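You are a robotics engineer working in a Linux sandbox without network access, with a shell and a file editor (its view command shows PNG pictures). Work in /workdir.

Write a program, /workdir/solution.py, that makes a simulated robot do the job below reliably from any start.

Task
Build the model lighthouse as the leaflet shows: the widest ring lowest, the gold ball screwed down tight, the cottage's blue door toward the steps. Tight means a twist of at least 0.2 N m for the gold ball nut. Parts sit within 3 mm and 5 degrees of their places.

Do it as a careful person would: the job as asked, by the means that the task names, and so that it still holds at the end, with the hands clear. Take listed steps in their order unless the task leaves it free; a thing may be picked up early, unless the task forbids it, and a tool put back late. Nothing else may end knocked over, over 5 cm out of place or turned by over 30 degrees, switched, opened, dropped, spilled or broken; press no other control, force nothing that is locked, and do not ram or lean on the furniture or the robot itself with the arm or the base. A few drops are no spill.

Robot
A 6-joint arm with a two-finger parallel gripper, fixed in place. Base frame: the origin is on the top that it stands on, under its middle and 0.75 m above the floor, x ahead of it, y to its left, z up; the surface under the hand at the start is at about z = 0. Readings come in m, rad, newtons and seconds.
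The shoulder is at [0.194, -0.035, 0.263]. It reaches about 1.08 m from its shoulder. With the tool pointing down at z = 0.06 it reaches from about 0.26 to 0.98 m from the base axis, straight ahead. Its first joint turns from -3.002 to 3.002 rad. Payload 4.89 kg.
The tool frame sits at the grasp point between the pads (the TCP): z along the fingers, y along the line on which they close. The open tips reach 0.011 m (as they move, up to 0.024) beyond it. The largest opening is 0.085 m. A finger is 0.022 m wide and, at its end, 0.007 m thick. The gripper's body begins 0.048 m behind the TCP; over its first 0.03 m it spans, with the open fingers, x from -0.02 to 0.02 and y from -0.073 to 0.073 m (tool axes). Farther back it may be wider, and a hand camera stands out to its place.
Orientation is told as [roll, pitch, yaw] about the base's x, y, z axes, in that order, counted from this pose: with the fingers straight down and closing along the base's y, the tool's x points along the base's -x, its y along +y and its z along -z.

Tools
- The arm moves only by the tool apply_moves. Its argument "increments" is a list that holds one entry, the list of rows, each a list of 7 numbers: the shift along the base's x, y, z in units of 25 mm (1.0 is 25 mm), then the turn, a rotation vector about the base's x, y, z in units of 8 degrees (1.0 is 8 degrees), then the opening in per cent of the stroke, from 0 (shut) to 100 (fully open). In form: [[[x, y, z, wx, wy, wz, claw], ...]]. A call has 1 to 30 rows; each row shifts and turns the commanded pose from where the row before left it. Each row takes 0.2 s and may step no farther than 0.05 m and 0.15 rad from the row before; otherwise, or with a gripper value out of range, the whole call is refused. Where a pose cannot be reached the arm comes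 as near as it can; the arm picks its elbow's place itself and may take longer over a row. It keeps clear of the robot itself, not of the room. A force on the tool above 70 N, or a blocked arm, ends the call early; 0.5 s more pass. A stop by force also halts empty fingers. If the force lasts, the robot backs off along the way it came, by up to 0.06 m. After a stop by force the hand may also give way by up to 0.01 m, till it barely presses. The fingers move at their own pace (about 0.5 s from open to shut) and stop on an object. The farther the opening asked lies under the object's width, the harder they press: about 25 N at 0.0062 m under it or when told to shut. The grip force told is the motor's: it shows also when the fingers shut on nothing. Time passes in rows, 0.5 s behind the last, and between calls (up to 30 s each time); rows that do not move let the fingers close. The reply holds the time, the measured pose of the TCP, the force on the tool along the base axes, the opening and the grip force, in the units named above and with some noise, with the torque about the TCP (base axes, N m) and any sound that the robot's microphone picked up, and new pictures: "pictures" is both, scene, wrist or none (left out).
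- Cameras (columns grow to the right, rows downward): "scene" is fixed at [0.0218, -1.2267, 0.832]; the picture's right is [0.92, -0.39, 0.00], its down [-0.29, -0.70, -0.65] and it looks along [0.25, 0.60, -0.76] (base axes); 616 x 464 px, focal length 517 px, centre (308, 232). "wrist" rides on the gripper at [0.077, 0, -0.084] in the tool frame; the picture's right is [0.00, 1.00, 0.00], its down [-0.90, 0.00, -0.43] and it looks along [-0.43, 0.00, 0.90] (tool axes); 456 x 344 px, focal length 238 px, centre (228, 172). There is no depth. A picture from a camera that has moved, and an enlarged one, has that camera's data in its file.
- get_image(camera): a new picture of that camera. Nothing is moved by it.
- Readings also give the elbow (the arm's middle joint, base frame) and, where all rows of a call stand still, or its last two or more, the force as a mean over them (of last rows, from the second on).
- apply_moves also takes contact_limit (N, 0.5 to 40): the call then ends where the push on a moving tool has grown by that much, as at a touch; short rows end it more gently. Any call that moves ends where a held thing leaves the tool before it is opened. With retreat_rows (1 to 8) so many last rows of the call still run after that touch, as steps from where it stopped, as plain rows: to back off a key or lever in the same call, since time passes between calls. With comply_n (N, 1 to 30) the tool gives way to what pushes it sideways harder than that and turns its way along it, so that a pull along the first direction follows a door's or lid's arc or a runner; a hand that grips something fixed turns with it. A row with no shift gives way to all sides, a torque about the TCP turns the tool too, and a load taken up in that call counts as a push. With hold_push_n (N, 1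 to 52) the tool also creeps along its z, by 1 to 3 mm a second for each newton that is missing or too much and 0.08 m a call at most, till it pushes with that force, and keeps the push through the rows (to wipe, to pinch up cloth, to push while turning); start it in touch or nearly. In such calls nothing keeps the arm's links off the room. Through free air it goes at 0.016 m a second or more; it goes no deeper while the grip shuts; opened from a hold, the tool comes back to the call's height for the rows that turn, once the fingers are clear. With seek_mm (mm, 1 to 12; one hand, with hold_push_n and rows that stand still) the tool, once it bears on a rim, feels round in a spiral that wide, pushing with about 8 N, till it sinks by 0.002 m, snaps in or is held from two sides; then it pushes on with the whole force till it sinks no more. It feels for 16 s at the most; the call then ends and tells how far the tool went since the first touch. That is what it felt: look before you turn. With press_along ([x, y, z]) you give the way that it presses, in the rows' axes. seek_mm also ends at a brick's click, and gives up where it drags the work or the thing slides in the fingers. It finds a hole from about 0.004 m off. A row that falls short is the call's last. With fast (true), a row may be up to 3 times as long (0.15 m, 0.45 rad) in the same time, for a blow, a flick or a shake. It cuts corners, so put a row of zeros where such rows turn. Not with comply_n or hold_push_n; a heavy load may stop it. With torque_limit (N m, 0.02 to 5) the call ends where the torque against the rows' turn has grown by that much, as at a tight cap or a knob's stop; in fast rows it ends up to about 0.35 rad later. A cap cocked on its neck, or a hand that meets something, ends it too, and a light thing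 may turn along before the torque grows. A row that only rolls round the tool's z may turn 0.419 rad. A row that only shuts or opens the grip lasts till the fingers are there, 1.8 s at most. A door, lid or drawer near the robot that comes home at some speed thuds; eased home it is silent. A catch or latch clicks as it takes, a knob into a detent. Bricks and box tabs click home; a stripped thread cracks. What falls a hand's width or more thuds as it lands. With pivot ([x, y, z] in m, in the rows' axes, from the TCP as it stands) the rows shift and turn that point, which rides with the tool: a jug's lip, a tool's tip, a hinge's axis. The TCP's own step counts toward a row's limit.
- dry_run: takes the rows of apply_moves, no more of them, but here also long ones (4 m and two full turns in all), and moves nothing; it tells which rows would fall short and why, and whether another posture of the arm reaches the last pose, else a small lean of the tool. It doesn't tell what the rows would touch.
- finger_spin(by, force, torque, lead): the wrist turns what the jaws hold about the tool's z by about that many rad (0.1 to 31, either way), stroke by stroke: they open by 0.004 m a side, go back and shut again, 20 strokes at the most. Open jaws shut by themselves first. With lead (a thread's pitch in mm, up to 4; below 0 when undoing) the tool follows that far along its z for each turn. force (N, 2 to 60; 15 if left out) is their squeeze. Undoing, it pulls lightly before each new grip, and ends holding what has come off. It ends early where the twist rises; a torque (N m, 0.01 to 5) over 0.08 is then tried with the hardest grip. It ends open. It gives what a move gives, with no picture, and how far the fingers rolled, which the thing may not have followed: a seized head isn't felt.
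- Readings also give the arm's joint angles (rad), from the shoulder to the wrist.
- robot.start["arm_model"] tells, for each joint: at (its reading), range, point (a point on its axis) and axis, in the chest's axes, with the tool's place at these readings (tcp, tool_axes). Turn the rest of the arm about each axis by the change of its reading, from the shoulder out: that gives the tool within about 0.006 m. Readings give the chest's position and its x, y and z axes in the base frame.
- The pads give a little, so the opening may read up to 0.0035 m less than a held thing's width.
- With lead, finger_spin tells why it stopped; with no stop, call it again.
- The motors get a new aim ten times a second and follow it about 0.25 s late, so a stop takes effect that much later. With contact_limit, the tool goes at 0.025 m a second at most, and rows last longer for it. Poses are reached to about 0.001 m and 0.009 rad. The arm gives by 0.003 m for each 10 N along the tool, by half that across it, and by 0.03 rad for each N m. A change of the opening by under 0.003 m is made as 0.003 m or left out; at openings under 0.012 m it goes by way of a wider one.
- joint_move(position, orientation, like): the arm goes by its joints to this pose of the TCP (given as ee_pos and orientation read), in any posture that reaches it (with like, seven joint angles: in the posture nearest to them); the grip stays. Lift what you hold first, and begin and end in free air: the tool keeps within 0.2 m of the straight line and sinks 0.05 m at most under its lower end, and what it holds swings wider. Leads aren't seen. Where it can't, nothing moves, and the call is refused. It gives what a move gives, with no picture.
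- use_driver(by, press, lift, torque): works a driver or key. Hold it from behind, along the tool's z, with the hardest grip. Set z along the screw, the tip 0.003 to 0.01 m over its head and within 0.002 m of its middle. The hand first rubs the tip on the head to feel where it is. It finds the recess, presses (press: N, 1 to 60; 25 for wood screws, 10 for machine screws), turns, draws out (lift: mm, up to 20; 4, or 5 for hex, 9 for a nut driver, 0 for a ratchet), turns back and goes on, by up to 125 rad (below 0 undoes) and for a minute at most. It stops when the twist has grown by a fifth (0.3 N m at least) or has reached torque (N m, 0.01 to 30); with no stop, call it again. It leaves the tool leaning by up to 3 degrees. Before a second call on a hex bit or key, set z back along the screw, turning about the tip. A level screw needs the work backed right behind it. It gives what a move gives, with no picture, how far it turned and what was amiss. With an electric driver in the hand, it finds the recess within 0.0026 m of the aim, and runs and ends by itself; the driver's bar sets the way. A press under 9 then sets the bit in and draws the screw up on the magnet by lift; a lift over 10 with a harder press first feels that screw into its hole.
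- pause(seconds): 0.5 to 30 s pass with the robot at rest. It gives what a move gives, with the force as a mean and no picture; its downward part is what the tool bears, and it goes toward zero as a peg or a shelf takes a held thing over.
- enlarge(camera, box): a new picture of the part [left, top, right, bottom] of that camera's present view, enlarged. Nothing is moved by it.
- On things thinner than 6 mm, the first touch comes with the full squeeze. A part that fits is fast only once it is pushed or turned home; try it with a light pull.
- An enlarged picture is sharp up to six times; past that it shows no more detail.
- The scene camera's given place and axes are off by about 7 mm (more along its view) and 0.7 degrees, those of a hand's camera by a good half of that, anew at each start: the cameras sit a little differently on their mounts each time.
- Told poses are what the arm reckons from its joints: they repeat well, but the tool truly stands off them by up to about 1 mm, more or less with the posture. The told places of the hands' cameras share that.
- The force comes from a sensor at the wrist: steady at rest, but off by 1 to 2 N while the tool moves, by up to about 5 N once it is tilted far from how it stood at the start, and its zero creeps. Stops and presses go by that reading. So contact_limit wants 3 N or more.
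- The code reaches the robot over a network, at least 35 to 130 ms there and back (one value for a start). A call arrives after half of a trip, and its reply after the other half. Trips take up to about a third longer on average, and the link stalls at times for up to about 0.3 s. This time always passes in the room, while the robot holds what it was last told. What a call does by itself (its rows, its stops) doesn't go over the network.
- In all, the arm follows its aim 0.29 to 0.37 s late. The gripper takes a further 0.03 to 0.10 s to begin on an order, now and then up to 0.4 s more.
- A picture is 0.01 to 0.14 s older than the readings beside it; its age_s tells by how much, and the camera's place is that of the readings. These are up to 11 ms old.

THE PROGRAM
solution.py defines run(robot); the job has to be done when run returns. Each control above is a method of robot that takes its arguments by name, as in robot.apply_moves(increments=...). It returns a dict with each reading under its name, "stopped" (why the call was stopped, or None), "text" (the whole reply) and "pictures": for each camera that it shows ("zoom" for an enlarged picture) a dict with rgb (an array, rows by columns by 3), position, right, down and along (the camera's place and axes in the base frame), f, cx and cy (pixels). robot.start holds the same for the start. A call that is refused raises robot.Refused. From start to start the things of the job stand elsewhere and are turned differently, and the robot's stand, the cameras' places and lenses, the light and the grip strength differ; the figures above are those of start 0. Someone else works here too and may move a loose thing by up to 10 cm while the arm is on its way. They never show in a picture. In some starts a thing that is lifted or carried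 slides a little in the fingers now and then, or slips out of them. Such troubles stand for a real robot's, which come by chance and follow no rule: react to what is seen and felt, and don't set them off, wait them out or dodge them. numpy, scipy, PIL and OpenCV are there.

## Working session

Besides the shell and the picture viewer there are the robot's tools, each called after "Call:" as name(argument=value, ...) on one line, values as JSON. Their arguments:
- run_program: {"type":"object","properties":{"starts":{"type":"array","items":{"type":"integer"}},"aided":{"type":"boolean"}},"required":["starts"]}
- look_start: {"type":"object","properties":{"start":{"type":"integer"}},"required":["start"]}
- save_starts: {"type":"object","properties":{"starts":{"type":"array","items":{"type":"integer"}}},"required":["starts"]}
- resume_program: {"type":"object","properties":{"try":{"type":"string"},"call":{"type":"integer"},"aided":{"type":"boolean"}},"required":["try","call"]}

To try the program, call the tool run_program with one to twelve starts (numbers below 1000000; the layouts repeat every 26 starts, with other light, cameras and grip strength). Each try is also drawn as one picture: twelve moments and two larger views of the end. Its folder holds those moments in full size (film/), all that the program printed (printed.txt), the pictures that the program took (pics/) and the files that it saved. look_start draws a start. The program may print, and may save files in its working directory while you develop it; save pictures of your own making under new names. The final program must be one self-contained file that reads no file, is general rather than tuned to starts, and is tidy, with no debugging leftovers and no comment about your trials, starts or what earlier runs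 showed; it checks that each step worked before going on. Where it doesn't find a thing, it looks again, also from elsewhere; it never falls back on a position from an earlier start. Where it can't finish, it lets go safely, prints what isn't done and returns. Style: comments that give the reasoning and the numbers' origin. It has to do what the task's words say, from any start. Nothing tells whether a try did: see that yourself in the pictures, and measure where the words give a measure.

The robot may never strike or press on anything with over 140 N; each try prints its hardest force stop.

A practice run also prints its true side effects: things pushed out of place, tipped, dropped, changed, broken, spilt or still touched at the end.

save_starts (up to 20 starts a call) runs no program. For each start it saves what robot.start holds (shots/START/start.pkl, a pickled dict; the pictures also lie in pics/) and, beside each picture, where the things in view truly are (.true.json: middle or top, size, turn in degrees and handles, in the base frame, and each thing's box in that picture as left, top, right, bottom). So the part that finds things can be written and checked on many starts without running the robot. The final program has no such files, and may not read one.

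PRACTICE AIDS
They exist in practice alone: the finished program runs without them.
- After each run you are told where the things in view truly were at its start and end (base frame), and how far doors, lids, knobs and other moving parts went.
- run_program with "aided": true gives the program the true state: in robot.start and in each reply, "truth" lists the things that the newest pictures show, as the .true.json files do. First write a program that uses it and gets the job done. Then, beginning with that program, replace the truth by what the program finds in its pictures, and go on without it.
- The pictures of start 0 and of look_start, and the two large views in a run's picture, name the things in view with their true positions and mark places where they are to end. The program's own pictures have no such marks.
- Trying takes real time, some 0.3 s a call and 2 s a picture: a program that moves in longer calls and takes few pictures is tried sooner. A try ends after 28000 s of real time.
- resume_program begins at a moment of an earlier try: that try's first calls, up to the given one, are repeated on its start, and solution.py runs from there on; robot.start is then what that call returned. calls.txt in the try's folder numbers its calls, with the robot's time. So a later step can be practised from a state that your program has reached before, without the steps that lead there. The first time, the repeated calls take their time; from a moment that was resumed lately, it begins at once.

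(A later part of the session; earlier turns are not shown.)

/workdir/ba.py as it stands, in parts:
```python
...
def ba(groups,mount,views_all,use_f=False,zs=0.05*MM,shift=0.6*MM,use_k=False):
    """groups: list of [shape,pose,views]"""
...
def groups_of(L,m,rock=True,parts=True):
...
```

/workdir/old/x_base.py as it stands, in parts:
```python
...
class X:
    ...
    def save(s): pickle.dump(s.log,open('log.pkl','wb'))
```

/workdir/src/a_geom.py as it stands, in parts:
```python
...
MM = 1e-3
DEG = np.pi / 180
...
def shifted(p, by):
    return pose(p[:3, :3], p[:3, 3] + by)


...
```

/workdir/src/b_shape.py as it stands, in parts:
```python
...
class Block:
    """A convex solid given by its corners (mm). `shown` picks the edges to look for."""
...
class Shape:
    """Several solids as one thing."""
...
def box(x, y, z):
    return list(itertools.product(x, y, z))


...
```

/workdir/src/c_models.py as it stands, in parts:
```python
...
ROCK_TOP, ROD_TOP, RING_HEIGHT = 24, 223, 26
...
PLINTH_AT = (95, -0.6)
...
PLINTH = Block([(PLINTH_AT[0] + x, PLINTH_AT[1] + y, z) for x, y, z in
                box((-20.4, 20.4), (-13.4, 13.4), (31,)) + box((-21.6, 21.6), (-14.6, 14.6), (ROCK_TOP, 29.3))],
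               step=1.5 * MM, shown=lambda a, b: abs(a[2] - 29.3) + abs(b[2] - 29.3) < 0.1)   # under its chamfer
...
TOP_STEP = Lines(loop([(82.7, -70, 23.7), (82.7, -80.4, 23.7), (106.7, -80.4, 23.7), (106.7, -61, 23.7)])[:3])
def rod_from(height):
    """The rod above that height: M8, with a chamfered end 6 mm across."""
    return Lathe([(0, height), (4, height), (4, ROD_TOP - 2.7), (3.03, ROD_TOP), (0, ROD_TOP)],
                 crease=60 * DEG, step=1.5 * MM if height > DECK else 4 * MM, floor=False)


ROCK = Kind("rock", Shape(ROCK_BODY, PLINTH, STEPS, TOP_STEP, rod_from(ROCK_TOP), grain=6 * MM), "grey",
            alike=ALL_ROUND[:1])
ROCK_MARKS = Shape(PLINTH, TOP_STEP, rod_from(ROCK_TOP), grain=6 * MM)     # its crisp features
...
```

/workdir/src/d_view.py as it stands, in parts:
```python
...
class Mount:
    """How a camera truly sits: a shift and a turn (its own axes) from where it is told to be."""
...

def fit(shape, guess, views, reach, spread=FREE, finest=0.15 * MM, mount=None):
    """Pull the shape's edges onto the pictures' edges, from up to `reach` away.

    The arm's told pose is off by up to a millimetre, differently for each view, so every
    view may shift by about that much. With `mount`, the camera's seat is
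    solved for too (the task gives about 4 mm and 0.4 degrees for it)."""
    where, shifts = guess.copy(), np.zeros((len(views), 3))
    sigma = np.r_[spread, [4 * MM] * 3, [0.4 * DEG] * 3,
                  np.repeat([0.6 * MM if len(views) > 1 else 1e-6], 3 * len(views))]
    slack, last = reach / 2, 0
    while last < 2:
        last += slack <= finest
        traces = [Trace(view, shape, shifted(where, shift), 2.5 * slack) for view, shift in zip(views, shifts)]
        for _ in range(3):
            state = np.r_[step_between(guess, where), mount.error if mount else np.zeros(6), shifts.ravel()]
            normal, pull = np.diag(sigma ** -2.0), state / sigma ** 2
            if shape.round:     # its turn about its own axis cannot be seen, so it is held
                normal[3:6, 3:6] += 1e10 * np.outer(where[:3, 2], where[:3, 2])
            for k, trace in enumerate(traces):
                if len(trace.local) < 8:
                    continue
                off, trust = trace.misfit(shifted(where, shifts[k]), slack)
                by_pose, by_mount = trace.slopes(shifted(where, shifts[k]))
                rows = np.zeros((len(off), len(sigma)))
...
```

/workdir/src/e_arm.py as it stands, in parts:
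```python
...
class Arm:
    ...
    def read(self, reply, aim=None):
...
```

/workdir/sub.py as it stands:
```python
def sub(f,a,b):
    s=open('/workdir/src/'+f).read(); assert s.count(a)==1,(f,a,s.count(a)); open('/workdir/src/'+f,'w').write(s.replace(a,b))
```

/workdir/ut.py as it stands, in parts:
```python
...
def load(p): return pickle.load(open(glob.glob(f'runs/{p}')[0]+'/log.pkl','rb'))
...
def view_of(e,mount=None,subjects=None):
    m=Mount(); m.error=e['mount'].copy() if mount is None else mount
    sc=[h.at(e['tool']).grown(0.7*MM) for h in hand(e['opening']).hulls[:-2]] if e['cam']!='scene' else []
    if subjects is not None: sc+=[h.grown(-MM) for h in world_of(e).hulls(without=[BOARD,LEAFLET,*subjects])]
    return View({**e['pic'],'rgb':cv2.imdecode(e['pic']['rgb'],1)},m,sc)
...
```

```bash
cd /workdir && grep -h calibrated runs/018_*/notes.txt; for s in 104 107 116 124 125; do echo $s; grep "vs truth" runs/018_start$s/notes.txt | head -12 | sed 's/   vs truth//; s/tilt//' | tr '\n' ' '; echo; done; python3 -c "
import pickle
L=pickle.load(open('runs/018_start105/log.pkl','rb'))
print([t for t in L['start']['truth'] if 'rock' in t['name']])"; cat ba.py ba7.py
```

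```text
calibrated 0.81 [0.2, -1.1, -11.3, -1.7, -2.8, 4.5] [265.2, -559.2, -1.0] -135.65
calibrated 0.87 [-3.2, -1.8, -10.0, 4.5, -1.0, -2.2] [142.8, -650.5, 2.3] -135.86
calibrated 0.09 [-1.6, -4.4, -8.8, -0.9, -3.9, -2.2] [161.6, -643.5, 3.1] -111.2
calibrated 0.73 [1.4, 4.3, -1.2, 14.6, -0.7, 0.0] [208.8, -576.1, 3.0] -98.49
calibrated 0.84 [-2.4, 1.7, 0.2, 3.7, 2.0, 4.7] [112.9, -686.2, 3.2] 134.36
calibrated 0.8 [-6.0, 0.7, 1.7, -0.7, 17.1, -6.7] [529.9, -265.1, 5.9] 2.45
calibrated 0.85 [2.9, 3.5, 0.4, -4.7, -2.0, 3.4] [301.3, -626.9, 6.6] 177.64
104
 [0.9, 0.4, 0.5]  0  [0.8, 0.7, 0.3]  0  [-0.9, 0.8, 0.4]  0  [1.5, 0.3, 0.1]  0  [-0.1, 0.8, 1.0]  12  [0.4, 1.0, 0.1]  0  [-0.3, 0.1, 1.4]  16  [-0.5, 0.7, -0.5]  0  [1.0, 0.6, 0.3]  0  [159.2, -521.0, -110.6]  0  [158.1, -521.5, -113.8]  0  [153.1, -513.3, -112.5]  0 
107
 [-0.2, 0.8, 0.6]  0  [-0.5, 1.4, 0.6]  0  [0.0, 0.5, 0.4]  0  [-0.7, 0.7, 1.3]  14  [1.3, 0.2, 0.4]  0  [0.1, 1.0, 0.7]  0  [0.7, 0.3, 0.6]  0  [0.7, 0.4, 0.5]  0  [0.4, 0.2, 0.5]  0  [0.4, 0.0, 1.7]  90 
116
 [-1.3, 1.3, 3.1]  0  [-0.4, 1.0, 2.8]  0  [-0.6, -0.5, 3.0]  0  [0.2, -1.1, 2.6]  12  [-0.1, -0.4, 3.4]  15  [-1.0, -0.8, 1.7]  0  [1.4, -0.2, 2.8]  21  [-0.7, -1.5, 2.4]  0  [-1.2, 1.1, 3.7]  90  [297.9, 360.8, -4.8]  0  [-1.5, 1.3, 4.0]  0  [0.6, 0.4, 1.5]  0 
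124
 [-0.6, 0.3, 3.3]  0  [0.2, 1.2, 2.6]  0  [-0.5, -0.8, 3.1]  0  [-0.5, 0.5, 3.1]  0  [-0.3, -0.1, 2.4]  0  [0.1, 0.9, 2.6]  15  [-0.6, -0.7, 3.3]  0  [-1.1, 0.3, 2.1]  0  [-0.9, 0.3, 2.0]  0  [-1.1, 0.2, 2.1]  0  [-1.1, 0.2, 1.9]  0  [-1.2, 0.2, 1.9]  0 
125
 [-0.9, 0.6, 6.5]  0  [-1.1, 2.0, 4.8]  30  [-1.5, 2.8, 6.0]  30  [-1.2, 2.8, 6.0]  30  [-0.1, 2.6, 5.8]  30  [-0.0, 2.6, 5.6]  30 
[{'name': 'grey model rock', 'centre': [0.099, -0.668, 0.112], 'size': [0.221, 0.15, 0.223], 'yaw': -136.0, 'tilt': 0, 'foot_top_z': [0.0, 0.223]}]
exec(open('ut.py').read())
def ba(groups,mount,views_all,use_f=False,zs=0.05*MM,shift=0.6*MM,use_k=False):
    """groups: list of [shape,pose,views]"""
    nG=len(groups); nV=sum(len(g[2]) for g in groups); N=7+6*nG+3*nV
    sigma=np.r_[[4*MM]*3,[0.4*DEG]*3,0.02 if use_f else 1e-7,np.tile([0.02,0.02,zs,1e-4,1e-4,0.5],nG),[shift]*(3*nV)]
    for i,g in enumerate(groups):
        if g[0].round: sigma[7+6*i+5]=1e-4
    guess=[g[1].copy() for g in groups]; sh=np.zeros((nV,3)); fs=0
    for v in views_all: v.f0=getattr(v,'f0',v.f); v.f=v.f0
    for slack in np.array([2,1.4,1,0.6,0.35,0.2,0.2])*MM:
        tr=[];k=0
        for i,g in enumerate(groups):
            for v in g[2]: tr.append((i,k,Trace(v,g[0],shifted(g[1],sh[k]),2.5*slack))); k+=1
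        for it in range(3):
            st=np.r_[mount.error,fs,np.concatenate([step_between(a,g[1]) for a,g in zip(guess,groups)]),sh.ravel()]
            H=np.diag(sigma**-2.); b=st/sigma**2; sc=[]
            for i,k,t in tr:
                if len(t.local)<8: continue
                P=shifted(groups[i][1],sh[k]); off,trust=t.misfit(P,slack); bp,bm=t.slopes(P); sc.append(trust.mean())
                px=t.view.project(apply(P,t.local))-t.view.centre
                R=np.zeros((len(off),N)); R[:,:6]=bm; R[:,6]=(px*t.normal).sum(1)/t.scale; R[:,7+6*i:13+6*i]=bp; o=7+6*nG+3*k; R[:,o:o+3]=bp[:,:3]
                w=trust*min(1,60/len(off))/((slack/2)**2+(0.3/t.scale)**2); H+=R.T@(R*w[:,None]); b+=R.T@(off*w)
            s=-np.linalg.solve(H,b); mount.error=mount.error+s[:6]; fs+=s[6]
            for v in views_all: v.f=v.f0*(1+fs)
            for i,g in enumerate(groups): g[1]=nudged(g[1],s[7+6*i:13+6*i])
            sh+=s[7+6*nG:].reshape(-1,3)
    return fs,sh,np.sqrt(np.diag(np.linalg.inv(H))[:7]),np.mean(sc)
RN={k.name:n for n,k in NAMES.items()}
def groups_of(L,m,rock=True,parts=True):
    G=[]; T={}
    for e in L['log']:
        for t in e['truth'] or []: T.setdefault(t['name'],t)
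    def V(e,sub):
        v=view_of(e,subjects=sub); v.mount=m; v.e=e; return v
    if rock:
        cal=[e for e in L['log'] if 'calibrate' in e['stack'] and e['pic']['f']>600][:8]
        R=next(e['rock'] for e in L['log'] if 'search' in e['stack']).copy(); R[2,3]=0
        G.append([ROCK_MARKS,R,[V(e,[ROCK]) for e in cal]])
    if parts:
      for k in PARTS:
        es=[e for e in L['log'] if e['kind']==k.name and e['zoom'] and ('inspect' in e['stack'] and 'glance' not in e['stack'] or e['stack'][1]=='take')]
        if not es or T[RN[k.name]]['tilt']>1 or k in (NUT,GLASS): continue
        tk=[i for i,e in enumerate(es) if e['stack'][1]=='take']
        es=es[max(tk[0]-2,0):tk[0]+1] if tk else es[-2:]
        P=es[-1]['loose'][k.name]; P=levelled(k,P,(0.008,))
        if P is not None: G.append([k.shape,P,[V(e,[k]) for e in es]])
    return G
if __name__=='__main__':
  for p in sys.argv[1:]:
    L=load(p); m0=L['log'][-1]['mount']; print(p,'run mount',m0*1e3)
    for name,kw,kb in (('rock',dict(parts=False),{}),('parts',dict(rock=False),{}),('both',{},{}),('both+f',{},dict(use_f=True)),('both z free',{},dict(zs=5*MM)),('both+f z free',{},dict(use_f=True,zs=5*MM))):
        m=Mount(); m.error=m0.copy(); G=groups_of(L,m,**kw)
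        fs,sh,sd,sc=ba(G,m,[v for g in G for v in g[2]],**kb)
        print('%-14s'%name,np.round(m.error*1e3,1),'f%.4f'%fs,'sd',np.round(sd*1e3,1),'shift rms',np.round(sh.std(0)*1e3,2),'sc %.3f'%sc,'z',[round(g[1][2,3]*1e3,1) for g in G])
exec(open('ba.py').read().split("if __name__")[0])
def calviews(L,m):
    cal=[e for e in L['log'] if 'calibrate' in e['stack']]
    vs=[view_of(e,subjects=[ROCK]) for e in cal]
    for v in vs: v.mount=m
    return cal[0]['rock'],[vs[i] for i in (1,5,9)],[vs[i] for i in (0,3,4,7,8)],[vs[i] for i in (2,6,10)]
for p in ['017_start81','017_start78','017_start79','017_start90']+DATA[:8]:
    L=load(p)
    if p[:3]=='017':
        m=Mount(); m.error=L['log'][-1]['mount'].copy(); G=groups_of(L,m,rock=False); ba(G,m,[v for g in G for v in g[2]]); print(p,'parts',np.round(m.error*1e3,1))
    m=Mount(); R,whole,pl,tips=calviews(L,m)
    f=fit(ROCK.shape,R,whole,12*MM,FLAT,0.8*MM,m); m0=m.error.copy()
    f=fit(ROCK_MARKS,f.pose,pl+tips,2.5*MM,FLAT,mount=m)
    print('   marks',np.round(m.error*1e3,1),'%.2f'%f.score,'z %.1f'%(f.pose[2,3]*1e3),'shift z',np.round(f.shifts[:,2]*1e3,1),np.round(f.shifts.std(0)*1e3,2))
    P=f.pose.copy(); P[2,3]=0
    g=fit(PLINTH_ALONE,P,pl,2.5*MM,FLAT*[1,1,.01,1,1,1],mount=m)
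    t=fit(ROD_END,g.pose,tips,4*MM,np.array([.01,.01,.01,1e-4,1e-4,.1]))
    print('   plinth',np.round(m.error*1e3,1),'%.2f'%g.score,'tip %.2f'%t.score,np.round((inverse(g.pose)@t.pose)[:3,3]*1e3,1))
```

```bash
cd /workdir && cat > slim.py <<'E'
# keep the logs under the size that survives: drop the repeats of long failed searches
import pickle,sys,glob
for p in sys.argv[1:]:
    for f in glob.glob(f'runs/{p}/log.pkl'):
        L=pickle.load(open(f,'rb')); out=[]; n={}
        for e in L['log']:
            n[e['kind']]=n.get(e['kind'],0)+1
            if n[e['kind']]<=70: out.append(e)
        L['log']=out; pickle.dump(L,open(f,'wb')); print(f,len(out))
E
python3 slim.py '018_*'; cat > ba8.py <<'E'
exec(open('ba.py').read().split("if __name__")[0])
def calviews(L,m):
    cal=[e for e in L['log'] if 'calibrate' in e['stack'] and e['kind'] is None]
    vs=[view_of(e,subjects=[ROCK]) for e in cal]
    for v in vs: v.mount=m
    return cal[0]['rock'].copy(),vs[0:6:2],vs[1:6:2]+vs[6:]
LEVEL=np.array([0.02,0.02,1e-5,1e-4,1e-4,0.5])
if __name__=='__main__':
  for p in sorted(glob.glob('runs/018_*')):
    L=load(p[5:]); m=Mount(); R,whole,close=calviews(L,m); R[2,3]=0
    f=fit(ROCK.shape,R,whole,12*MM,LEVEL,0.8*MM,m); print(p,'coarse',np.round(m.error*1e3,1),'%.2f'%f.score)
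    f=fit(ROCK_MARKS,f.pose,close,2.5*MM,LEVEL,mount=m)
    print('   marks',np.round(m.error*1e3,1),'%.2f'%f.score,'shift z',np.round(f.shifts[:,2]*1e3,1),np.round(f.shifts.std(0)*1e3,2))
    for v,s in zip(close,f.shifts): print('%.2f'%fit(ROCK_MARKS,shifted(f.pose,s),[v],0.3*MM,np.full(6,1e-5)).score,end=' ')
    m2=Mount(); m2.error=m.error.copy(); G=groups_of(L,m2,rock=False); ba(G,m2,[v for g in G for v in g[2]]); print('\n   parts',np.round(m2.error*1e3,1),len(G))
E
OMP_NUM_THREADS=1 timeout 550 python3 ba8.py
```

```text
runs/018_start107/log.pkl 212
runs/018_start105/log.pkl 268
runs/018_start124/log.pkl 292
runs/018_start116/log.pkl 292
runs/018_start125/log.pkl 131
runs/018_start104/log.pkl 201
runs/018_start104 coarse [-0.6 -0.8 -7.5  2.2  4.2  4.3] 0.62
   marks [ -0.1  -0.3 -12.   -1.4  -2.    3.7] 0.82 shift z [ 2.2  1.1  1.5 -6.  -0.4  2.  -0.4] [0.38 2.12 2.65]
0.88 0.68 0.85 0.93 0.67 0.93 0.66 
   parts [ -0.4  -0.3 -10.4  -2.2   2.6  -6.4] 5
runs/018_start105 coarse [-0.3 -4.2 -6.4  6.6 -8.1  2.2] 0.65
   marks [-2.9 -3.4 -8.3  3.7 -1.7 -1.7] 0.86 shift z [-0.4 -0.   0.3  0.7 -0.3  1.  -0.1] [0.42 0.9  0.5 ]
0.85 0.72 0.98 0.98 0.72 0.94 0.81 
   parts [-1.1 -3.2 -7.3  6.  -6.6 -0.7] 9
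runs/018_start107 coarse [ 0.8 -3.1  1.6 -4.5  2.9  7. ] 0.62
   marks [ 2.1  1.8  0.6 13.2 -4.   2. ] 0.72 shift z [-3.  -0.4  2.2 -1.8  1.   2.1  1.2] [0.84 1.36 1.84]
0.84 0.50 0.83 0.88 0.51 0.83 0.56 
   parts [ 0.4  1.3 -1.1  2.5  0.2 -6.6] 7
runs/018_start116 coarse [-1.4  0.9  4.   9.2  0.3  4.4] 0.66
   marks [-3.2  0.4  2.4  5.7  3.   3.7] 0.83 shift z [-1.7  1.6  0.6  0.9 -0.7  0.7 -0.3] [0.57 0.68 1.06]
0.85 0.82 0.83 0.85 0.71 0.97 0.65 
   parts [-1.3 -0.9  2.3  3.2 -3.4  8.2] 6
runs/018_start124 coarse [ -3.5  -2.9   5.4  -2.7  12.5 -10.3] 0.65
   marks [-4.3 -2.4  6.2 -0.1  7.8 -0.8] 0.83 shift z [ 1.7  0.4 -0.9  3.5 -1.2 -1.4 -1.2] [1.33 0.85 1.72]
0.70 0.77 0.92 0.89 0.79 0.97 0.75 
   parts [-4.5 -1.8  4.9 -1.2  5.4  3. ] 9
runs/018_start125 coarse [ 2.5  2.9  9.  11.4  2.4  5.9] 0.63
   marks [ 3.8  0.2  5.2 -4.2 -4.3  4.8] 0.88 shift z [ 1.   2.   0.6  1.2 -2.1  0.3 -2.2] [0.82 0.71 1.51]
0.93 0.96 0.93 0.91 0.57 0.97 0.69 Traceback (most recent call last):
  File "/workdir/ba8.py", line 15, in <module>
    m2=Mount(); m2.error=m.error.copy(); G=groups_of(L,m2,rock=False); ba(G,m2,[v for g in G for v in g[2]]); print('\n   parts',np.round(m2.error*1e3,1),len(G))
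                                                                       ~~^^^^^^^^^^^^^^^^^^^^^^^^^^^^^^^^^^^
  File "<string>", line 15, in ba
ValueError: need at least one array to concatenate
```

```bash
cd /workdir && cat > t10.py <<'E'
exec(open('ba8.py').read().split("if __name__")[0])
from PIL import Image
ims=[]
for p in ('018_start104','018_start124','018_start107'):
    L=load(p); m=Mount(); R,whole,close=calviews(L,m)
    ims.append(np.hstack([close[i].rgb.astype(np.uint8) for i in (3,5,4)]))
Image.fromarray(np.vstack(ims)).save('v/a.png')
E
OMP_NUM_THREADS=1 timeout 550 python3 t10.py
```

```text
Traceback (most recent call last):
  File "/workdir/t10.py", line 1, in <module>
    exec(open('ba8.py').read().split("if __name__")[0])
    ~~~~^^^^^^^^^^^^^^^^^^^^^^^^^^^^^^^^^^^^^^^^^^^^^^^
  File "<string>", line 1
    exec(open('ba.py').read().split("
                                    ^
SyntaxError: unterminated string literal (detected at line 1)
```

```bash
cd /workdir && python3 - <<'E'
s=open('ba.py').read().split("if __name__")[0]+'''
def calviews(L,m):
    cal=[e for e in L['log'] if 'calibrate' in e['stack'] and e['kind'] is None]
    vs=[view_of(e,subjects=[ROCK]) for e in cal]
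    for v in vs: v.mount=m
    return cal[0]['rock'].copy(),vs[0:6:2],vs[1:6:2]+vs[6:]
LEVEL=np.array([0.02,0.02,1e-5,1e-4,1e-4,0.5])
from PIL import Image
'''
open('bl.py','w').write(s)
s=open('t10.py').read().split('\n',1)[1]; open('t10.py','w').write("exec(open('bl.py').read())\n"+s)
E
OMP_NUM_THREADS=1 timeout 550 python3 t10.py
```

```text
(no output)
```

View /workdir/v/a.png

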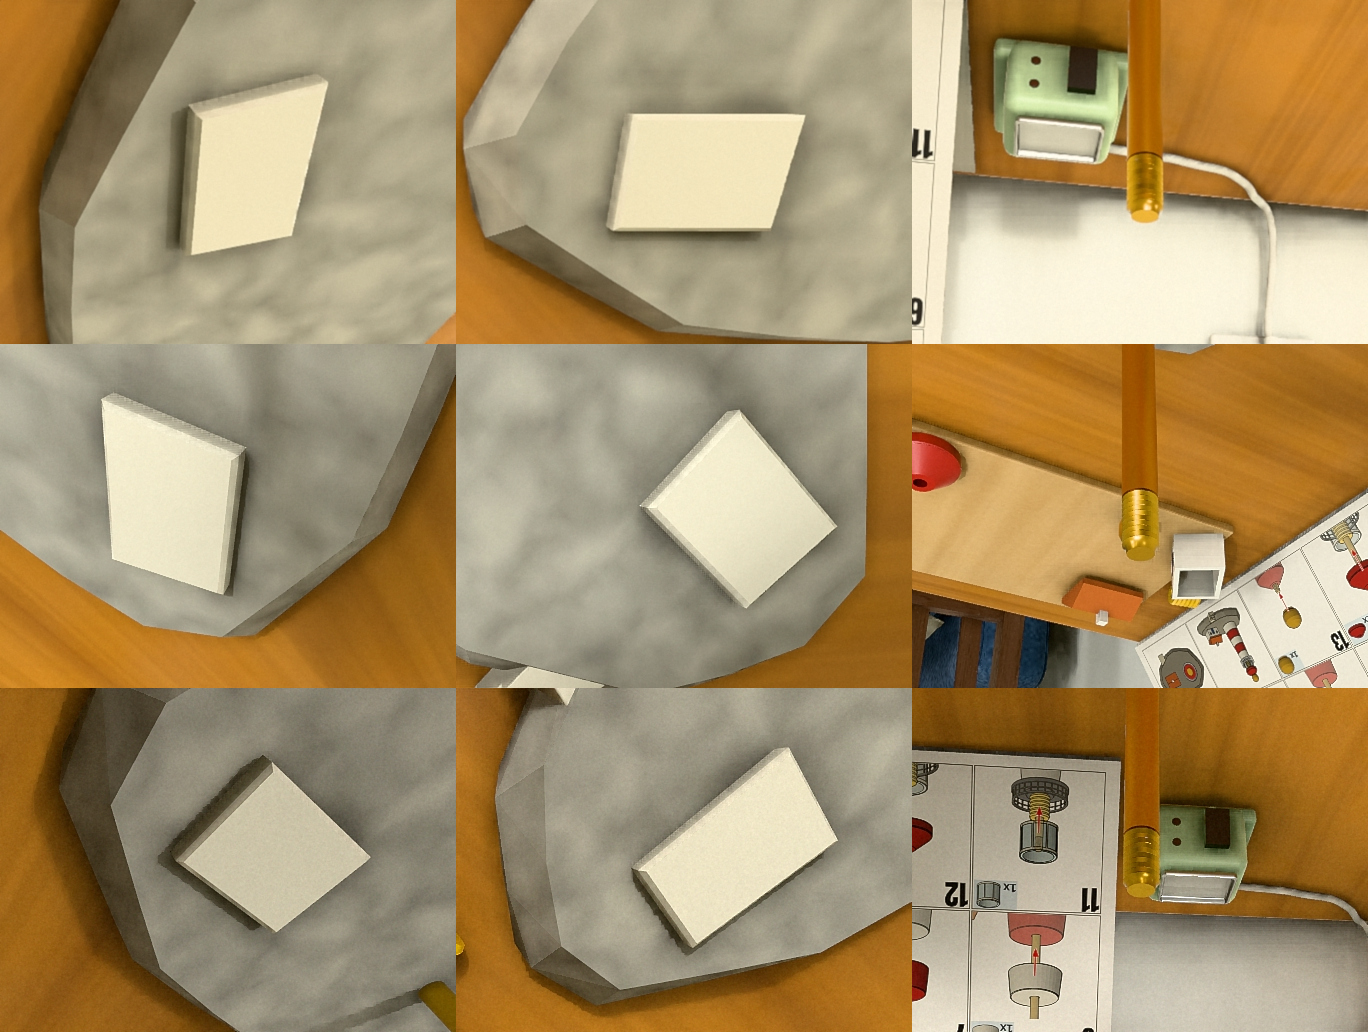

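```bash
cd /workdir && python3 - <<'E'
from sub import sub
sub('d_view.py','''    sigma = np.r_[spread, [4 * MM] * 3, [0.4 * DEG] * 3,
                  np.repeat([0.6 * MM if len(views) > 1 else 1e-6], 3 * len(views))]
    slack, last = reach / 2, 0
    while last < 2:
        last += slack <= finest
''','''    slack, last = reach / 2, 0
    while last < 2:
        last += slack <= finest
        # While the match is loose the views must agree, or each would settle on whatever edge is nearest.
        play = 0.6 * MM if len(views) > 1 and slack < FREEZE else 1e-6
        sigma = np.r_[spread, np.array([4, 4, 6]) * MM, [0.4 * DEG] * 3, [play] * shifts.size]
''')
sub('d_view.py','def fit(shape, guess','FREEZE = 0.7 * MM\n\n\ndef fit(shape, guess')
E
cat > ba9.py <<'E'
exec(open('bl.py').read())
def plinth(top=(20.4,13.4,31),sh=(21.6,14.6,29.3),shown=None):
    return Block([(PLINTH_AT[0]+x,PLINTH_AT[1]+y,z) for x,y,z in box((-top[0],top[0]),(-top[1],top[1]),(top[2],))+box((-sh[0],sh[0]),(-sh[1],sh[1]),(ROCK_TOP,sh[2]))],step=1.5*MM,shown=shown)
VAR={'shoulder':PLINTH,'full':plinth(),'nobase':plinth(shown=lambda a,b:min(a[2],b[2])>25)}
def judge(L,err):
    m=Mount(); m.error=err; out=[]
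    for shape,P,vs in groups_of(L,m,rock=False):
        f=fit(shape,P,vs,3*MM,LEVEL); out+=list(f.shifts)
    out=np.array(out)*1e3
    return 'rms %.2f z %.2f'%(np.sqrt((out**2).sum(1).mean()),out[:,2].mean()) if len(out) else ''
for p in sorted(glob.glob('runs/018_*'))[int(sys.argv[1])::2]:
    L=load(p[5:]); print(p)
    for name,pl in VAR.items():
      for reach in (2.5,5):
        m=Mount(); R,whole,close=calviews(L,m); R[2,3]=0; marks=Shape(pl,TOP_STEP,rod_from(ROCK_TOP),grain=6*MM)
        f=fit(ROCK.shape,R,whole,12*MM,LEVEL,0.8*MM,m)
        f=fit(marks,f.pose,close,reach*MM,LEVEL,mount=m)
        print('  %-9s'%name,reach,np.round(m.error*1e3,1),'%.2f'%f.score,'shift',np.round(np.sqrt((f.shifts**2).sum(1))*1e3,1),judge(L,m.error.copy()),flush=True)
    if '125' not in p:
        m2=Mount(); m2.error=m.error.copy(); G=groups_of(L,m2,rock=False); ba(G,m2,[v for g in G for v in g[2]]); print('   parts      ',np.round(m2.error*1e3,1),judge(L,m2.error))
E
for i in 0 1; do OMP_NUM_THREADS=1 timeout 550 python3 ba9.py $i > v/o$i.txt 2>&1 & done; wait; cat v/o0.txt v/o1.txt
```

```text
runs/018_start104
  shoulder  2.5 [ 0.1 -0.6 -9.6 -3.1  0.3  1.9] 0.83 shift [1.3 0.5 1.  0.8 1.  1.1 1. ] rms 0.99 z -0.60
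  shoulder  5 [ 0.1 -0.6 -9.6 -3.1  0.4  1.8] 0.82 shift [1.3 0.5 1.  0.8 1.  1.1 1. ] rms 1.00 z -0.61
  full      2.5 [  0.4  -0.5 -10.7  -0.7  -1.    0.8] 0.70 shift [0.5 0.3 1.  0.5 1.1 0.7 1.2] rms 0.85 z 0.01
  full      5 [  0.4  -0.6 -10.6  -0.7  -0.9   0.9] 0.70 shift [0.6 0.3 1.1 0.4 1.1 0.7 1.2] rms 0.84 z -0.01
  nobase    2.5 [-0.2 -0.5 -8.9 -1.7  2.7  1.2] 0.64 shift [1.5 1.  1.4 0.7 1.1 0.9 0.9] rms 1.48 z -1.15
  nobase    5 [ 0.2 -1.4 -9.8 -3.9  1.4  0.7] 0.67 shift [1.5 0.9 1.4 0.1 1.3 0.5 1.1] rms 1.15 z -0.74
   parts       [ -0.3  -0.3 -10.4  -2.1   2.5  -6.4] rms 0.75 z -0.03
runs/018_start107
  shoulder  2.5 [-0.4  0.4 -2.7 -5.8  2.8 -4.4] 0.88 shift [1.1 0.8 1.6 0.8 1.2 1.7 0.8] rms 1.41 z 1.05
  shoulder  5 [-0.4  0.4 -2.7 -6.   2.9 -4.4] 0.88 shift [1.1 0.9 1.6 0.8 1.2 1.7 0.8] rms 1.41 z 1.05
  full      2.5 [ 0.4  1.2 -2.4 -0.9  0.3 -3.3] 0.71 shift [0.8 0.2 0.9 0.8 1.1 1.3 0.9] rms 1.22 z 0.90
  full      5 [ 0.4  1.2 -2.4 -0.9  0.3 -3.2] 0.71 shift [0.8 0.2 0.9 0.8 1.1 1.3 0.9] rms 1.22 z 0.89
  nobase    2.5 [ 0.1  1.  -2.  -2.2  1.9 -4. ] 0.71 shift [0.7 0.1 1.1 0.6 1.1 1.3 0.9] rms 0.90 z 0.58
  nobase    5 [ 0.1  0.9 -2.  -2.3  1.9 -4.1] 0.71 shift [0.7 0.1 1.1 0.6 1.1 1.3 0.9] rms 0.89 z 0.57
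   parts       [ 0.4  1.3 -1.1  2.5  0.2 -6.6] rms 0.55 z -0.04
runs/018_start124
  shoulder  2.5 [-5.1 -0.9  4.4 -1.  11.3 -2. ] 0.85 shift [1.9 0.5 1.1 1.3 0.6 1.7 0.6] rms 1.00 z 0.69
  shoulder  5 [-5.1 -0.9  4.4 -1.  11.4 -2. ] 0.85 shift [1.8 0.4 1.1 1.3 0.6 1.7 0.6] rms 0.99 z 0.68
  full      2.5 [-4.3 -0.9  4.4  0.1  4.7  1.9] 0.75 shift [1.  0.7 1.  1.5 0.9 0.8 0.7] rms 0.90 z 0.66
  full      5 [-4.3 -0.9  4.4  0.1  4.8  1.9] 0.75 shift [1.  0.7 1.  1.5 0.9 0.8 0.7] rms 0.90 z 0.66
  nobase    2.5 [-4.4 -1.1  4.6 -0.4  6.3  1. ] 0.74 shift [1.1 0.6 0.8 1.5 0.9 0.8 0.8] rms 0.77 z 0.50
  nobase    5 [-4.7 -1.1  4.6 -0.7  8.3 -0.1] 0.73 shift [1.1 0.4 0.8 1.5 0.8 1.1 0.7] rms 0.80 z 0.52
   parts       [-4.5 -1.8  4.9 -1.2  5.5  3. ] rms 0.45 z -0.00
runs/018_start105
  shoulder  2.5 [-2.5 -2.4 -8.5  8.5 -3.6 -1. ] 0.86 shift [1.  1.3 0.6 1.2 1.2 0.9 0.9] rms 1.26 z 1.02
  shoulder  5 [-3.  -3.4 -8.3  3.5 -1.4 -1.8] 0.86 shift [1.1 0.4 1.  0.7 1.3 1.9 0.8] rms 1.04 z 0.70
  full      2.5 [-1.4 -3.3 -8.3  4.5 -5.4  0.1] 0.73 shift [0.6 0.6 0.7 0.9 1.3 1.  0.9] rms 0.99 z 0.80
  full      5 [-1.4 -3.3 -8.3  4.5 -5.4  0.1] 0.73 shift [0.6 0.6 0.7 0.9 1.3 1.  0.9] rms 0.99 z 0.80
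  nobase    2.5 [-1.5 -3.3 -8.3  4.5 -4.8 -0.1] 0.74 shift [0.5 0.5 0.7 0.9 1.3 1.  1. ] rms 0.94 z 0.74
  nobase    5 [-1.5 -3.3 -8.3  4.5 -4.8 -0.1] 0.74 shift [0.5 0.5 0.7 0.9 1.3 1.  1. ] rms 0.94 z 0.74
   parts       [-1.1 -3.2 -7.3  6.  -6.6 -0.7] rms 0.50 z 0.04
runs/018_start116
  shoulder  2.5 [-2.1 -0.5  2.6  3.   1.2  5.6] 0.84 shift [1.4 1.4 0.8 0.5 1.7 0.5 1.5] rms 0.79 z 0.00
  shoulder  5 [-2.1 -0.5  2.6  3.1  1.2  5.5] 0.84 shift [1.4 1.4 0.8 0.5 1.7 0.5 1.5] rms 0.79 z -0.00
  full      2.5 [-1.9 -0.8  2.1  1.7 -0.1  5.9] 0.73 shift [1.  0.6 0.6 0.6 1.7 0.6 1.2] rms 0.76 z 0.30
  full      5 [-1.9 -0.7  2.1  1.7 -0.1  5.9] 0.73 shift [1.  0.6 0.6 0.6 1.7 0.6 1.2] rms 0.76 z 0.30
  nobase    2.5 [-1.8 -1.   2.7  0.7  0.9  5.6] 0.77 shift [1.5 0.6 1.  0.7 1.9 0.7 1.4] rms 0.80 z -0.17
  nobase    5 [-1.8 -1.   2.7  0.7  0.9  5.5] 0.77 shift [1.5 0.6 1.  0.7 1.9 0.7 1.4] rms 0.81 z -0.17
   parts       [-1.3 -0.9  2.3  3.2 -3.4  8.2] rms 0.66 z 0.04
runs/018_start125
  shoulder  2.5 [ 3.7  0.3  5.3 -4.2 -3.7  4.5] 0.88 shift [1.2 1.9 1.3 1.6 2.5 1.  2.6] 
  shoulder  5 [ 3.8  0.3  5.3 -4.2 -4.1  4.7] 0.88 shift [1.2 2.  1.3 1.6 2.4 1.  2.6] 
  full      2.5 [ 4.6  0.8  4.  -1.  -9.4  7. ] 0.69 shift [1.2 1.5 1.1 0.9 2.6 1.4 2.3] 
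  full      5 [ 4.6  0.8  4.  -1.  -9.4  6.9] 0.69 shift [1.2 1.5 1.1 0.9 2.5 1.4 2.3] 
  nobase    2.5 [ 3.7  0.9  5.5 -1.2 -3.6  5. ] 0.75 shift [1.2 1.8 1.  1.2 2.3 0.9 2.6] 
  nobase    5 [ 3.8  0.9  5.5 -1.1 -4.   5.4] 0.75 shift [1.2 1.8 1.  1.3 2.5 0.9 2.6] 
```

```bash
cd /workdir && head -22 runs/018_start107/notes.txt | cut -c1-150; grep "== lens" -A40 runs/018_start107/notes.txt | cut -c1-150; echo ....116; grep "== lens" -A22 runs/018_start116/notes.txt | cut -c1-150;  grep "== lens" -A1000 runs/018_start116/notes.txt | grep -v "spot\|scan\|  hold" | cut -c1-150
```

```text
calibrated 0.73 [1.4, 4.3, -1.2, 14.6, -0.7, 0.0] [208.8, -576.1, 3.0] -98.49
  spot [225.3, -836.2] [('wide red ring', 0.38), ('narrow red ring', 0.71), ('round roof', 0.95)]
  spot [344.1, -802.9] [('cottage', 0.98), ('widest white ring', 0.38), ('middle white ring', 0.42)]
  spot [277.5, -907.2] [('cottage roof', 0.31), ('gold ball nut', 0.96)]
  spot [150.0, -826.1] [('lantern glass', 0.66)]
  spot [358.6, -904.3] [('cottage roof', 0.88)]
  spot [391.9, -991.3] []
  spot [155.8, -746.4] [('lens', 0.81)]
  spot [361.5, -998.5] []
  spot [115.2, -697.2] [('narrowest white ring', 0.32)]
  spot [393.4, -802.9] [('middle white ring', 0.49)]
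  spot [52.9, -701.5] []
  scan [242.4, -859.2] 639 8
  spot [243.1, -233.9] [('narrow red ring', 0.93), ('round roof', 0.52)]
  spot [250.3, -307.8] [('gallery', 0.94)]
  spot [188.0, -319.4] [('wide red ring', 0.91)]
  spot [341.6, -344.0] [('middle white ring', 0.86)]
  spot [366.2, -226.7] [('widest white ring', 0.59)]
  spot [141.7, -277.4] []
  spot [386.5, -358.5] []
  spot [264.8, -271.6] []
  scan [253.1, -279.4] 488 12
== lens call 319 t 639.3
inspect lens 0.74 [150.4, -750.0, 10.7] tilt 90.0 [-0.3, -0.5, 0.1]
   vs truth [0.4, 0.0, 1.7] tilt 90
plan lens 0.9 [208.6, -577.3, 162.3] lean 65 tip [4.6, 0.0, 18.3] flaw 1.05 cost 0.71 open 12
  before 0.71 0.91 [0.5, -0.4, 0.0] 0.2
  shut 18.5 20.4 36.4 [0.6, -0.2, 0.5] [-0.4, 0.0, -0.1]
  first 0.74 [-1.2, 0.4, 0.9] depth 1.4 [-0.2 -1.2  0.4]
  hold 0.68 [0.9, 0.8, -1.4] across 0.8 turned 0.83 opening 18.5
  sight 0.72 1.0 [0.6, -2.7, -1.1] 0.0 [2.1, -1.1, -0.6]
  hold 0.71 [-1.4, -0.2, 2.1] across 0.3 turned 1.64 opening 18.5
  hold 0.73 [-1.4, -0.5, 2.1] across 0.6 turned 1.62 opening 18.5
  down True left 62.1 [0.5, 0.4] [-0.2, -0.1, 1.6] 18.5
  hold 0.65 [-1.4, -0.6, 2.0] across 0.6 turned 0.37 opening 18.5
  seek  left 62.2 [1.1, -2.2] [1.5, 1.1, 6.8] 18.5
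  down True left 62.3 [0.7, -2.4] [-0.3, 1.0, 1.0] 18.5
  hold 0.71 [-1.6, -0.3, 1.9] across 0.4 turned 0.45 opening 18.5
  seek  left 2.0 [1.2, -6.1] [-0.2, 0.1, 9.0] 18.5
  down True left 1.6 [1.0, -6.1] [-1.0, 0.8, 1.4] 18.5
   #354 TRUTH moved yellow lens [0.21, -0.59, 0.175] -> [0.21, -0.595, 0.174] yaw -106.0 -103.0 tilt 153
  seated 0.19 0.63 [1.5, -2.2, -0.8] 2.38
  spot [464.3, -541.9] []
  spot [449.9, -518.8] []
  scan [210.2, -586.6] 657 3
  spot [219.5, -516.4] []
  scan [164.3, -554.6] 588 3
  spot [329.9, -979.5] []
  scan [159.9, -756.1] 493 3
  spot [483.4, -496.7] [('lantern glass', 0.54)]
  spot [460.2, -486.5] []
  spot [431.2, -509.7] []
  scan [235.7, -413.5] 388 3
  spot [-19.0, -580.4] []
  spot [279.3, -647.0] []
  scan [199.2, -660.8] 369 3
  spot [487.9, -543.5] []
  spot [524.1, -542.1] []
  spot [131.7, -563.8] []
  spot [188.1, -520.3] []
  spot [105.6, -430.6] []
  scan [327.3, -477.5] 358 3
  spot [150.0, -829.6] [('lantern glass', 0.68)]
....116
== lens call 344 t 631.6
inspect lens 0.69 [356.8, -844.9, 12.7] tilt 90.0 [-1.0, -1.1, 0.6]
   vs truth [-1.2, 1.1, 3.7] tilt 90
plan lens 0.9 [113.0, -684.0, 164.6] lean 50 tip [4.0, 0.0, 16.6] flaw 1.19 cost 0.50 open 12
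  before 0.42 0.92 [0.6, -1.5, -0.4] 0.17
  shut 18.4 20.4 31.0 [1.8, 0.2, 0.0] [0.6, 0.4, -0.2]
  first 0.63 [-7.5, 0.9, 9.8] depth 12.3 [-1.   1.9  1.3]
  hold 0.64 [-0.2, -0.7, 0.3] across 0.7 turned 0.83 opening 18.4
  sight 0.77 1.0 [-0.4, -2.9, -1.1] 0.0 [1.7, -0.2, -0.7]
  hold 0.6 [0.0, -0.6, -0.0] across 0.6 turned 0.5 opening 18.4
  hold 0.58 [0.1, -0.9, -0.1] across 0.9 turned 1.17 opening 18.4
  hold 0.54 [-0.0, -0.4, 0.1] across 0.4 turned 0.78 opening 18.4
  down True left 60.3 [-0.5, -0.4] [1.4, 0.3, 2.1] 18.4
  hold 0.53 [0.0, -0.4, -0.3] across 0.4 turned 1.23 opening 18.4
  seek it sank and bears again, or is held from two sides; the commanded pose i left 0.7 [0.6, -3.8] [2.1, -0.4, 2.1] 18.4
  down True left 0.6 [0.5, -3.9] [1.3, 0.2, 2.0] 18.4
  seated 0.31 0.74 [-0.1, 7.3, 3.3] 10.74
inspect lens 0.21 [106.9, -690.0, 178.2] tilt 24.07 [-0.0, 0.5, 0.3]
  scan [113.1, -690.7] 705 3
  spot [215.7, -905.3] [('gold ball nut', 0.9)]
  scan [78.1, -655.1] 651 3
  scan [76.6, -831.9] 574 3
  scan [132.1, -531.8] 481 3
== lens call 344 t 631.6
inspect lens 0.69 [356.8, -844.9, 12.7] tilt 90.0 [-1.0, -1.1, 0.6]
   vs truth [-1.2, 1.1, 3.7] tilt 90
plan lens 0.9 [113.0, -684.0, 164.6] lean 50 tip [4.0, 0.0, 16.6] flaw 1.19 cost 0.50 open 12
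  before 0.42 0.92 [0.6, -1.5, -0.4] 0.17
  shut 18.4 20.4 31.0 [1.8, 0.2, 0.0] [0.6, 0.4, -0.2]
  first 0.63 [-7.5, 0.9, 9.8] depth 12.3 [-1.   1.9  1.3]
  sight 0.77 1.0 [-0.4, -2.9, -1.1] 0.0 [1.7, -0.2, -0.7]
  down True left 60.3 [-0.5, -0.4] [1.4, 0.3, 2.1] 18.4
  seek it sank and bears again, or is held from two sides; the commanded pose i left 0.7 [0.6, -3.8] [2.1, -0.4, 2.1] 18.4
  down True left 0.6 [0.5, -3.9] [1.3, 0.2, 2.0] 18.4
  seated 0.31 0.74 [-0.1, 7.3, 3.3] 10.74
inspect lens 0.21 [106.9, -690.0, 178.2] tilt 24.07 [-0.0, 0.5, 0.3]
MISHAP call 628 not to be found: lens
  seated 0.21 0.7 [-1.3, 3.6, 1.1] 10.01
MISHAP call 874 not to be found: lens
  seated 0.3 0.72 [-0.7, 6.8, 3.1] 12.16
MISHAP call 1105 not to be found: lens
  seated 0.58 0.72 [1.4, 7.2, 2.9] 0.9
== lantern glass call 1109 t 2138.7
inspect lantern glass 0.32 [428.9, -562.2, 19.2] tilt 90.0 [-0.2, 0.2, 0.0]
   vs truth [297.9, 360.8, -4.8] tilt 0
plan lantern glass 0.9 [114.5, -683.5, 159.5] lean 35 tip [5.8, 0.0, 20.4] flaw 0.65 cost 0.53 open 12
  before 0.18 1.0 [-0.6, 0.3, 0.8] 0.06
  failed True [-0.1, -0.5, 42.9] 0.05
MISHAP call 1129 the fingers met something on their way down
inspect lantern glass 0.22 [429.9, -577.3, 18.4] tilt 90.0 [-0.4, -1.3, 0.2]
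inspect lantern glass 0.18 [122.1, -396.8, 25.3] tilt 88.7 [0.0, -0.3, 0.1]
inspect lantern glass 0.55 [129.5, -921.7, 28.0] tilt 0.28 [0.6, -0.7, 0.5]
   vs truth [-1.5, 1.3, 4.0] tilt 0
plan lantern glass 0.9 [114.5, -683.5, 159.5] lean 15 tip [0.2, 0.0, 17.4] flaw 0.33 cost 0.09 open 12
  before 0.58 1.0 [1.8, -0.1, 1.5] 0.09
  shut 37.1 37.8 33.9 [1.7, 0.6, 1.5] [-0.4, 0.2, 0.2]
  first 0.55 [0.0, -0.2, 0.9] depth 0.7 [-0.3 -0.1  0.1]
  sight 0.72 1.0 [-1.7, -2.0, 1.5] 0.0 [0.2, 0.1, 0.3]
  down True left 3.6 [0.1, -0.5] [2.0, 0.7, 2.2] 37.1
   #1188 TRUTH moved grey model rock [0.095, -0.641, 0.112] -> [0.099, -0.644, 0.112] yaw 134.0 133.0 tilt 0
  seek  left 3.2 [5.6, -2.2] [-4.8, 5.2, 7.3] 36.8
  down True left 3.3 [5.6, -2.2] [1.6, 0.7, 1.4] 36.8
  seated 0.57 0.68 [0.5, 0.6, 2.2] 0.31
== round roof call 1198 t 2292.9
inspect round roof 0.89 [82.6, -829.6, 20.5] tilt 0.0 [1.2, -0.6, -0.6]
   vs truth [0.6, 0.4, 1.5] tilt 0
plan round roof 0.9 [118.8, -686.0, 193.0] lean 35 tip [1.7, 0.0, 1.6] flaw 0.31 cost 0.30 open 12
  before 0.77 1.0 [-1.4, 0.0, 1.1] 0.13
  shut 46.7 48.0 34.6 [2.3, 0.4, 0.7] [-0.2, 0.2, -0.0]
  first 0.68 [-0.4, -0.7, -0.2] depth 0.0 [-0.  -0.5  0. ]
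  sight 0.72 1.0 [-2.4, -3.4, -1.2] 0.0 [1.6, -0.7, -1.1]
  down True left 33.4 [-0.5, -0.5] [2.3, 0.0, -0.1] 46.7
  seek it sank and bears again, or is held from two sides; the commanded pose i left 21.5 [-0.2, 1.6] [1.7, 0.2, 1.2] 46.7
  down True left 2.0 [-0.4, 1.2] [1.6, 0.9, 1.8] 46.7
  seated 0.68 0.96 [-0.4, -0.2, 1.7] 0.39
== gold ball nut call 1234 t 2346.2
inspect gold ball nut 0.76 [210.6, -889.7, 20.9] tilt 2.98 [-1.1, 0.7, -2.0]
   vs truth [-0.5, 0.4, 0.9] tilt 0
plan gold ball nut 0.9 [116.2, -688.0, 212.8] lean 0 tip [0.0, 0.0, 7.0] flaw 0.22 cost 0.24 open 12
  before 0.91 0.91 [0.1, -2.0, 0.8] 0.05
  shut 25.3 26.0 38.6 [1.0, 0.7, -0.1] [-0.3, 0.1, 0.4]
  first 0.91 [1.2, -0.6, -2.0] depth -2.4 [ 1.2  2.9 -0. ]
  sight 0.79 0.76 [-0.3, -1.8, 0.8] 0.0 [0.3, 0.2, 0.2]
  down True left 0.9 [-0.2, -0.6] [1.8, 1.1, 0.0] 25.6
  spin [0.1, 1.2, 4.4] ['fingers rolled: 18.5', 'strokes: 7'] 2454.0
  spin [0.9, 1.6, 0.6] ['fingers rolled: 15.708', 'strokes: 6'] 2514.3
  spin [0.8, 0.8, -0.3] ['strokes: 4', 'stopped: the twist at the wrist rose to the torque asked for'] 2547.0
  seated 0.64 1.0 [0.7, 1.4, 0.7] 4.59
```

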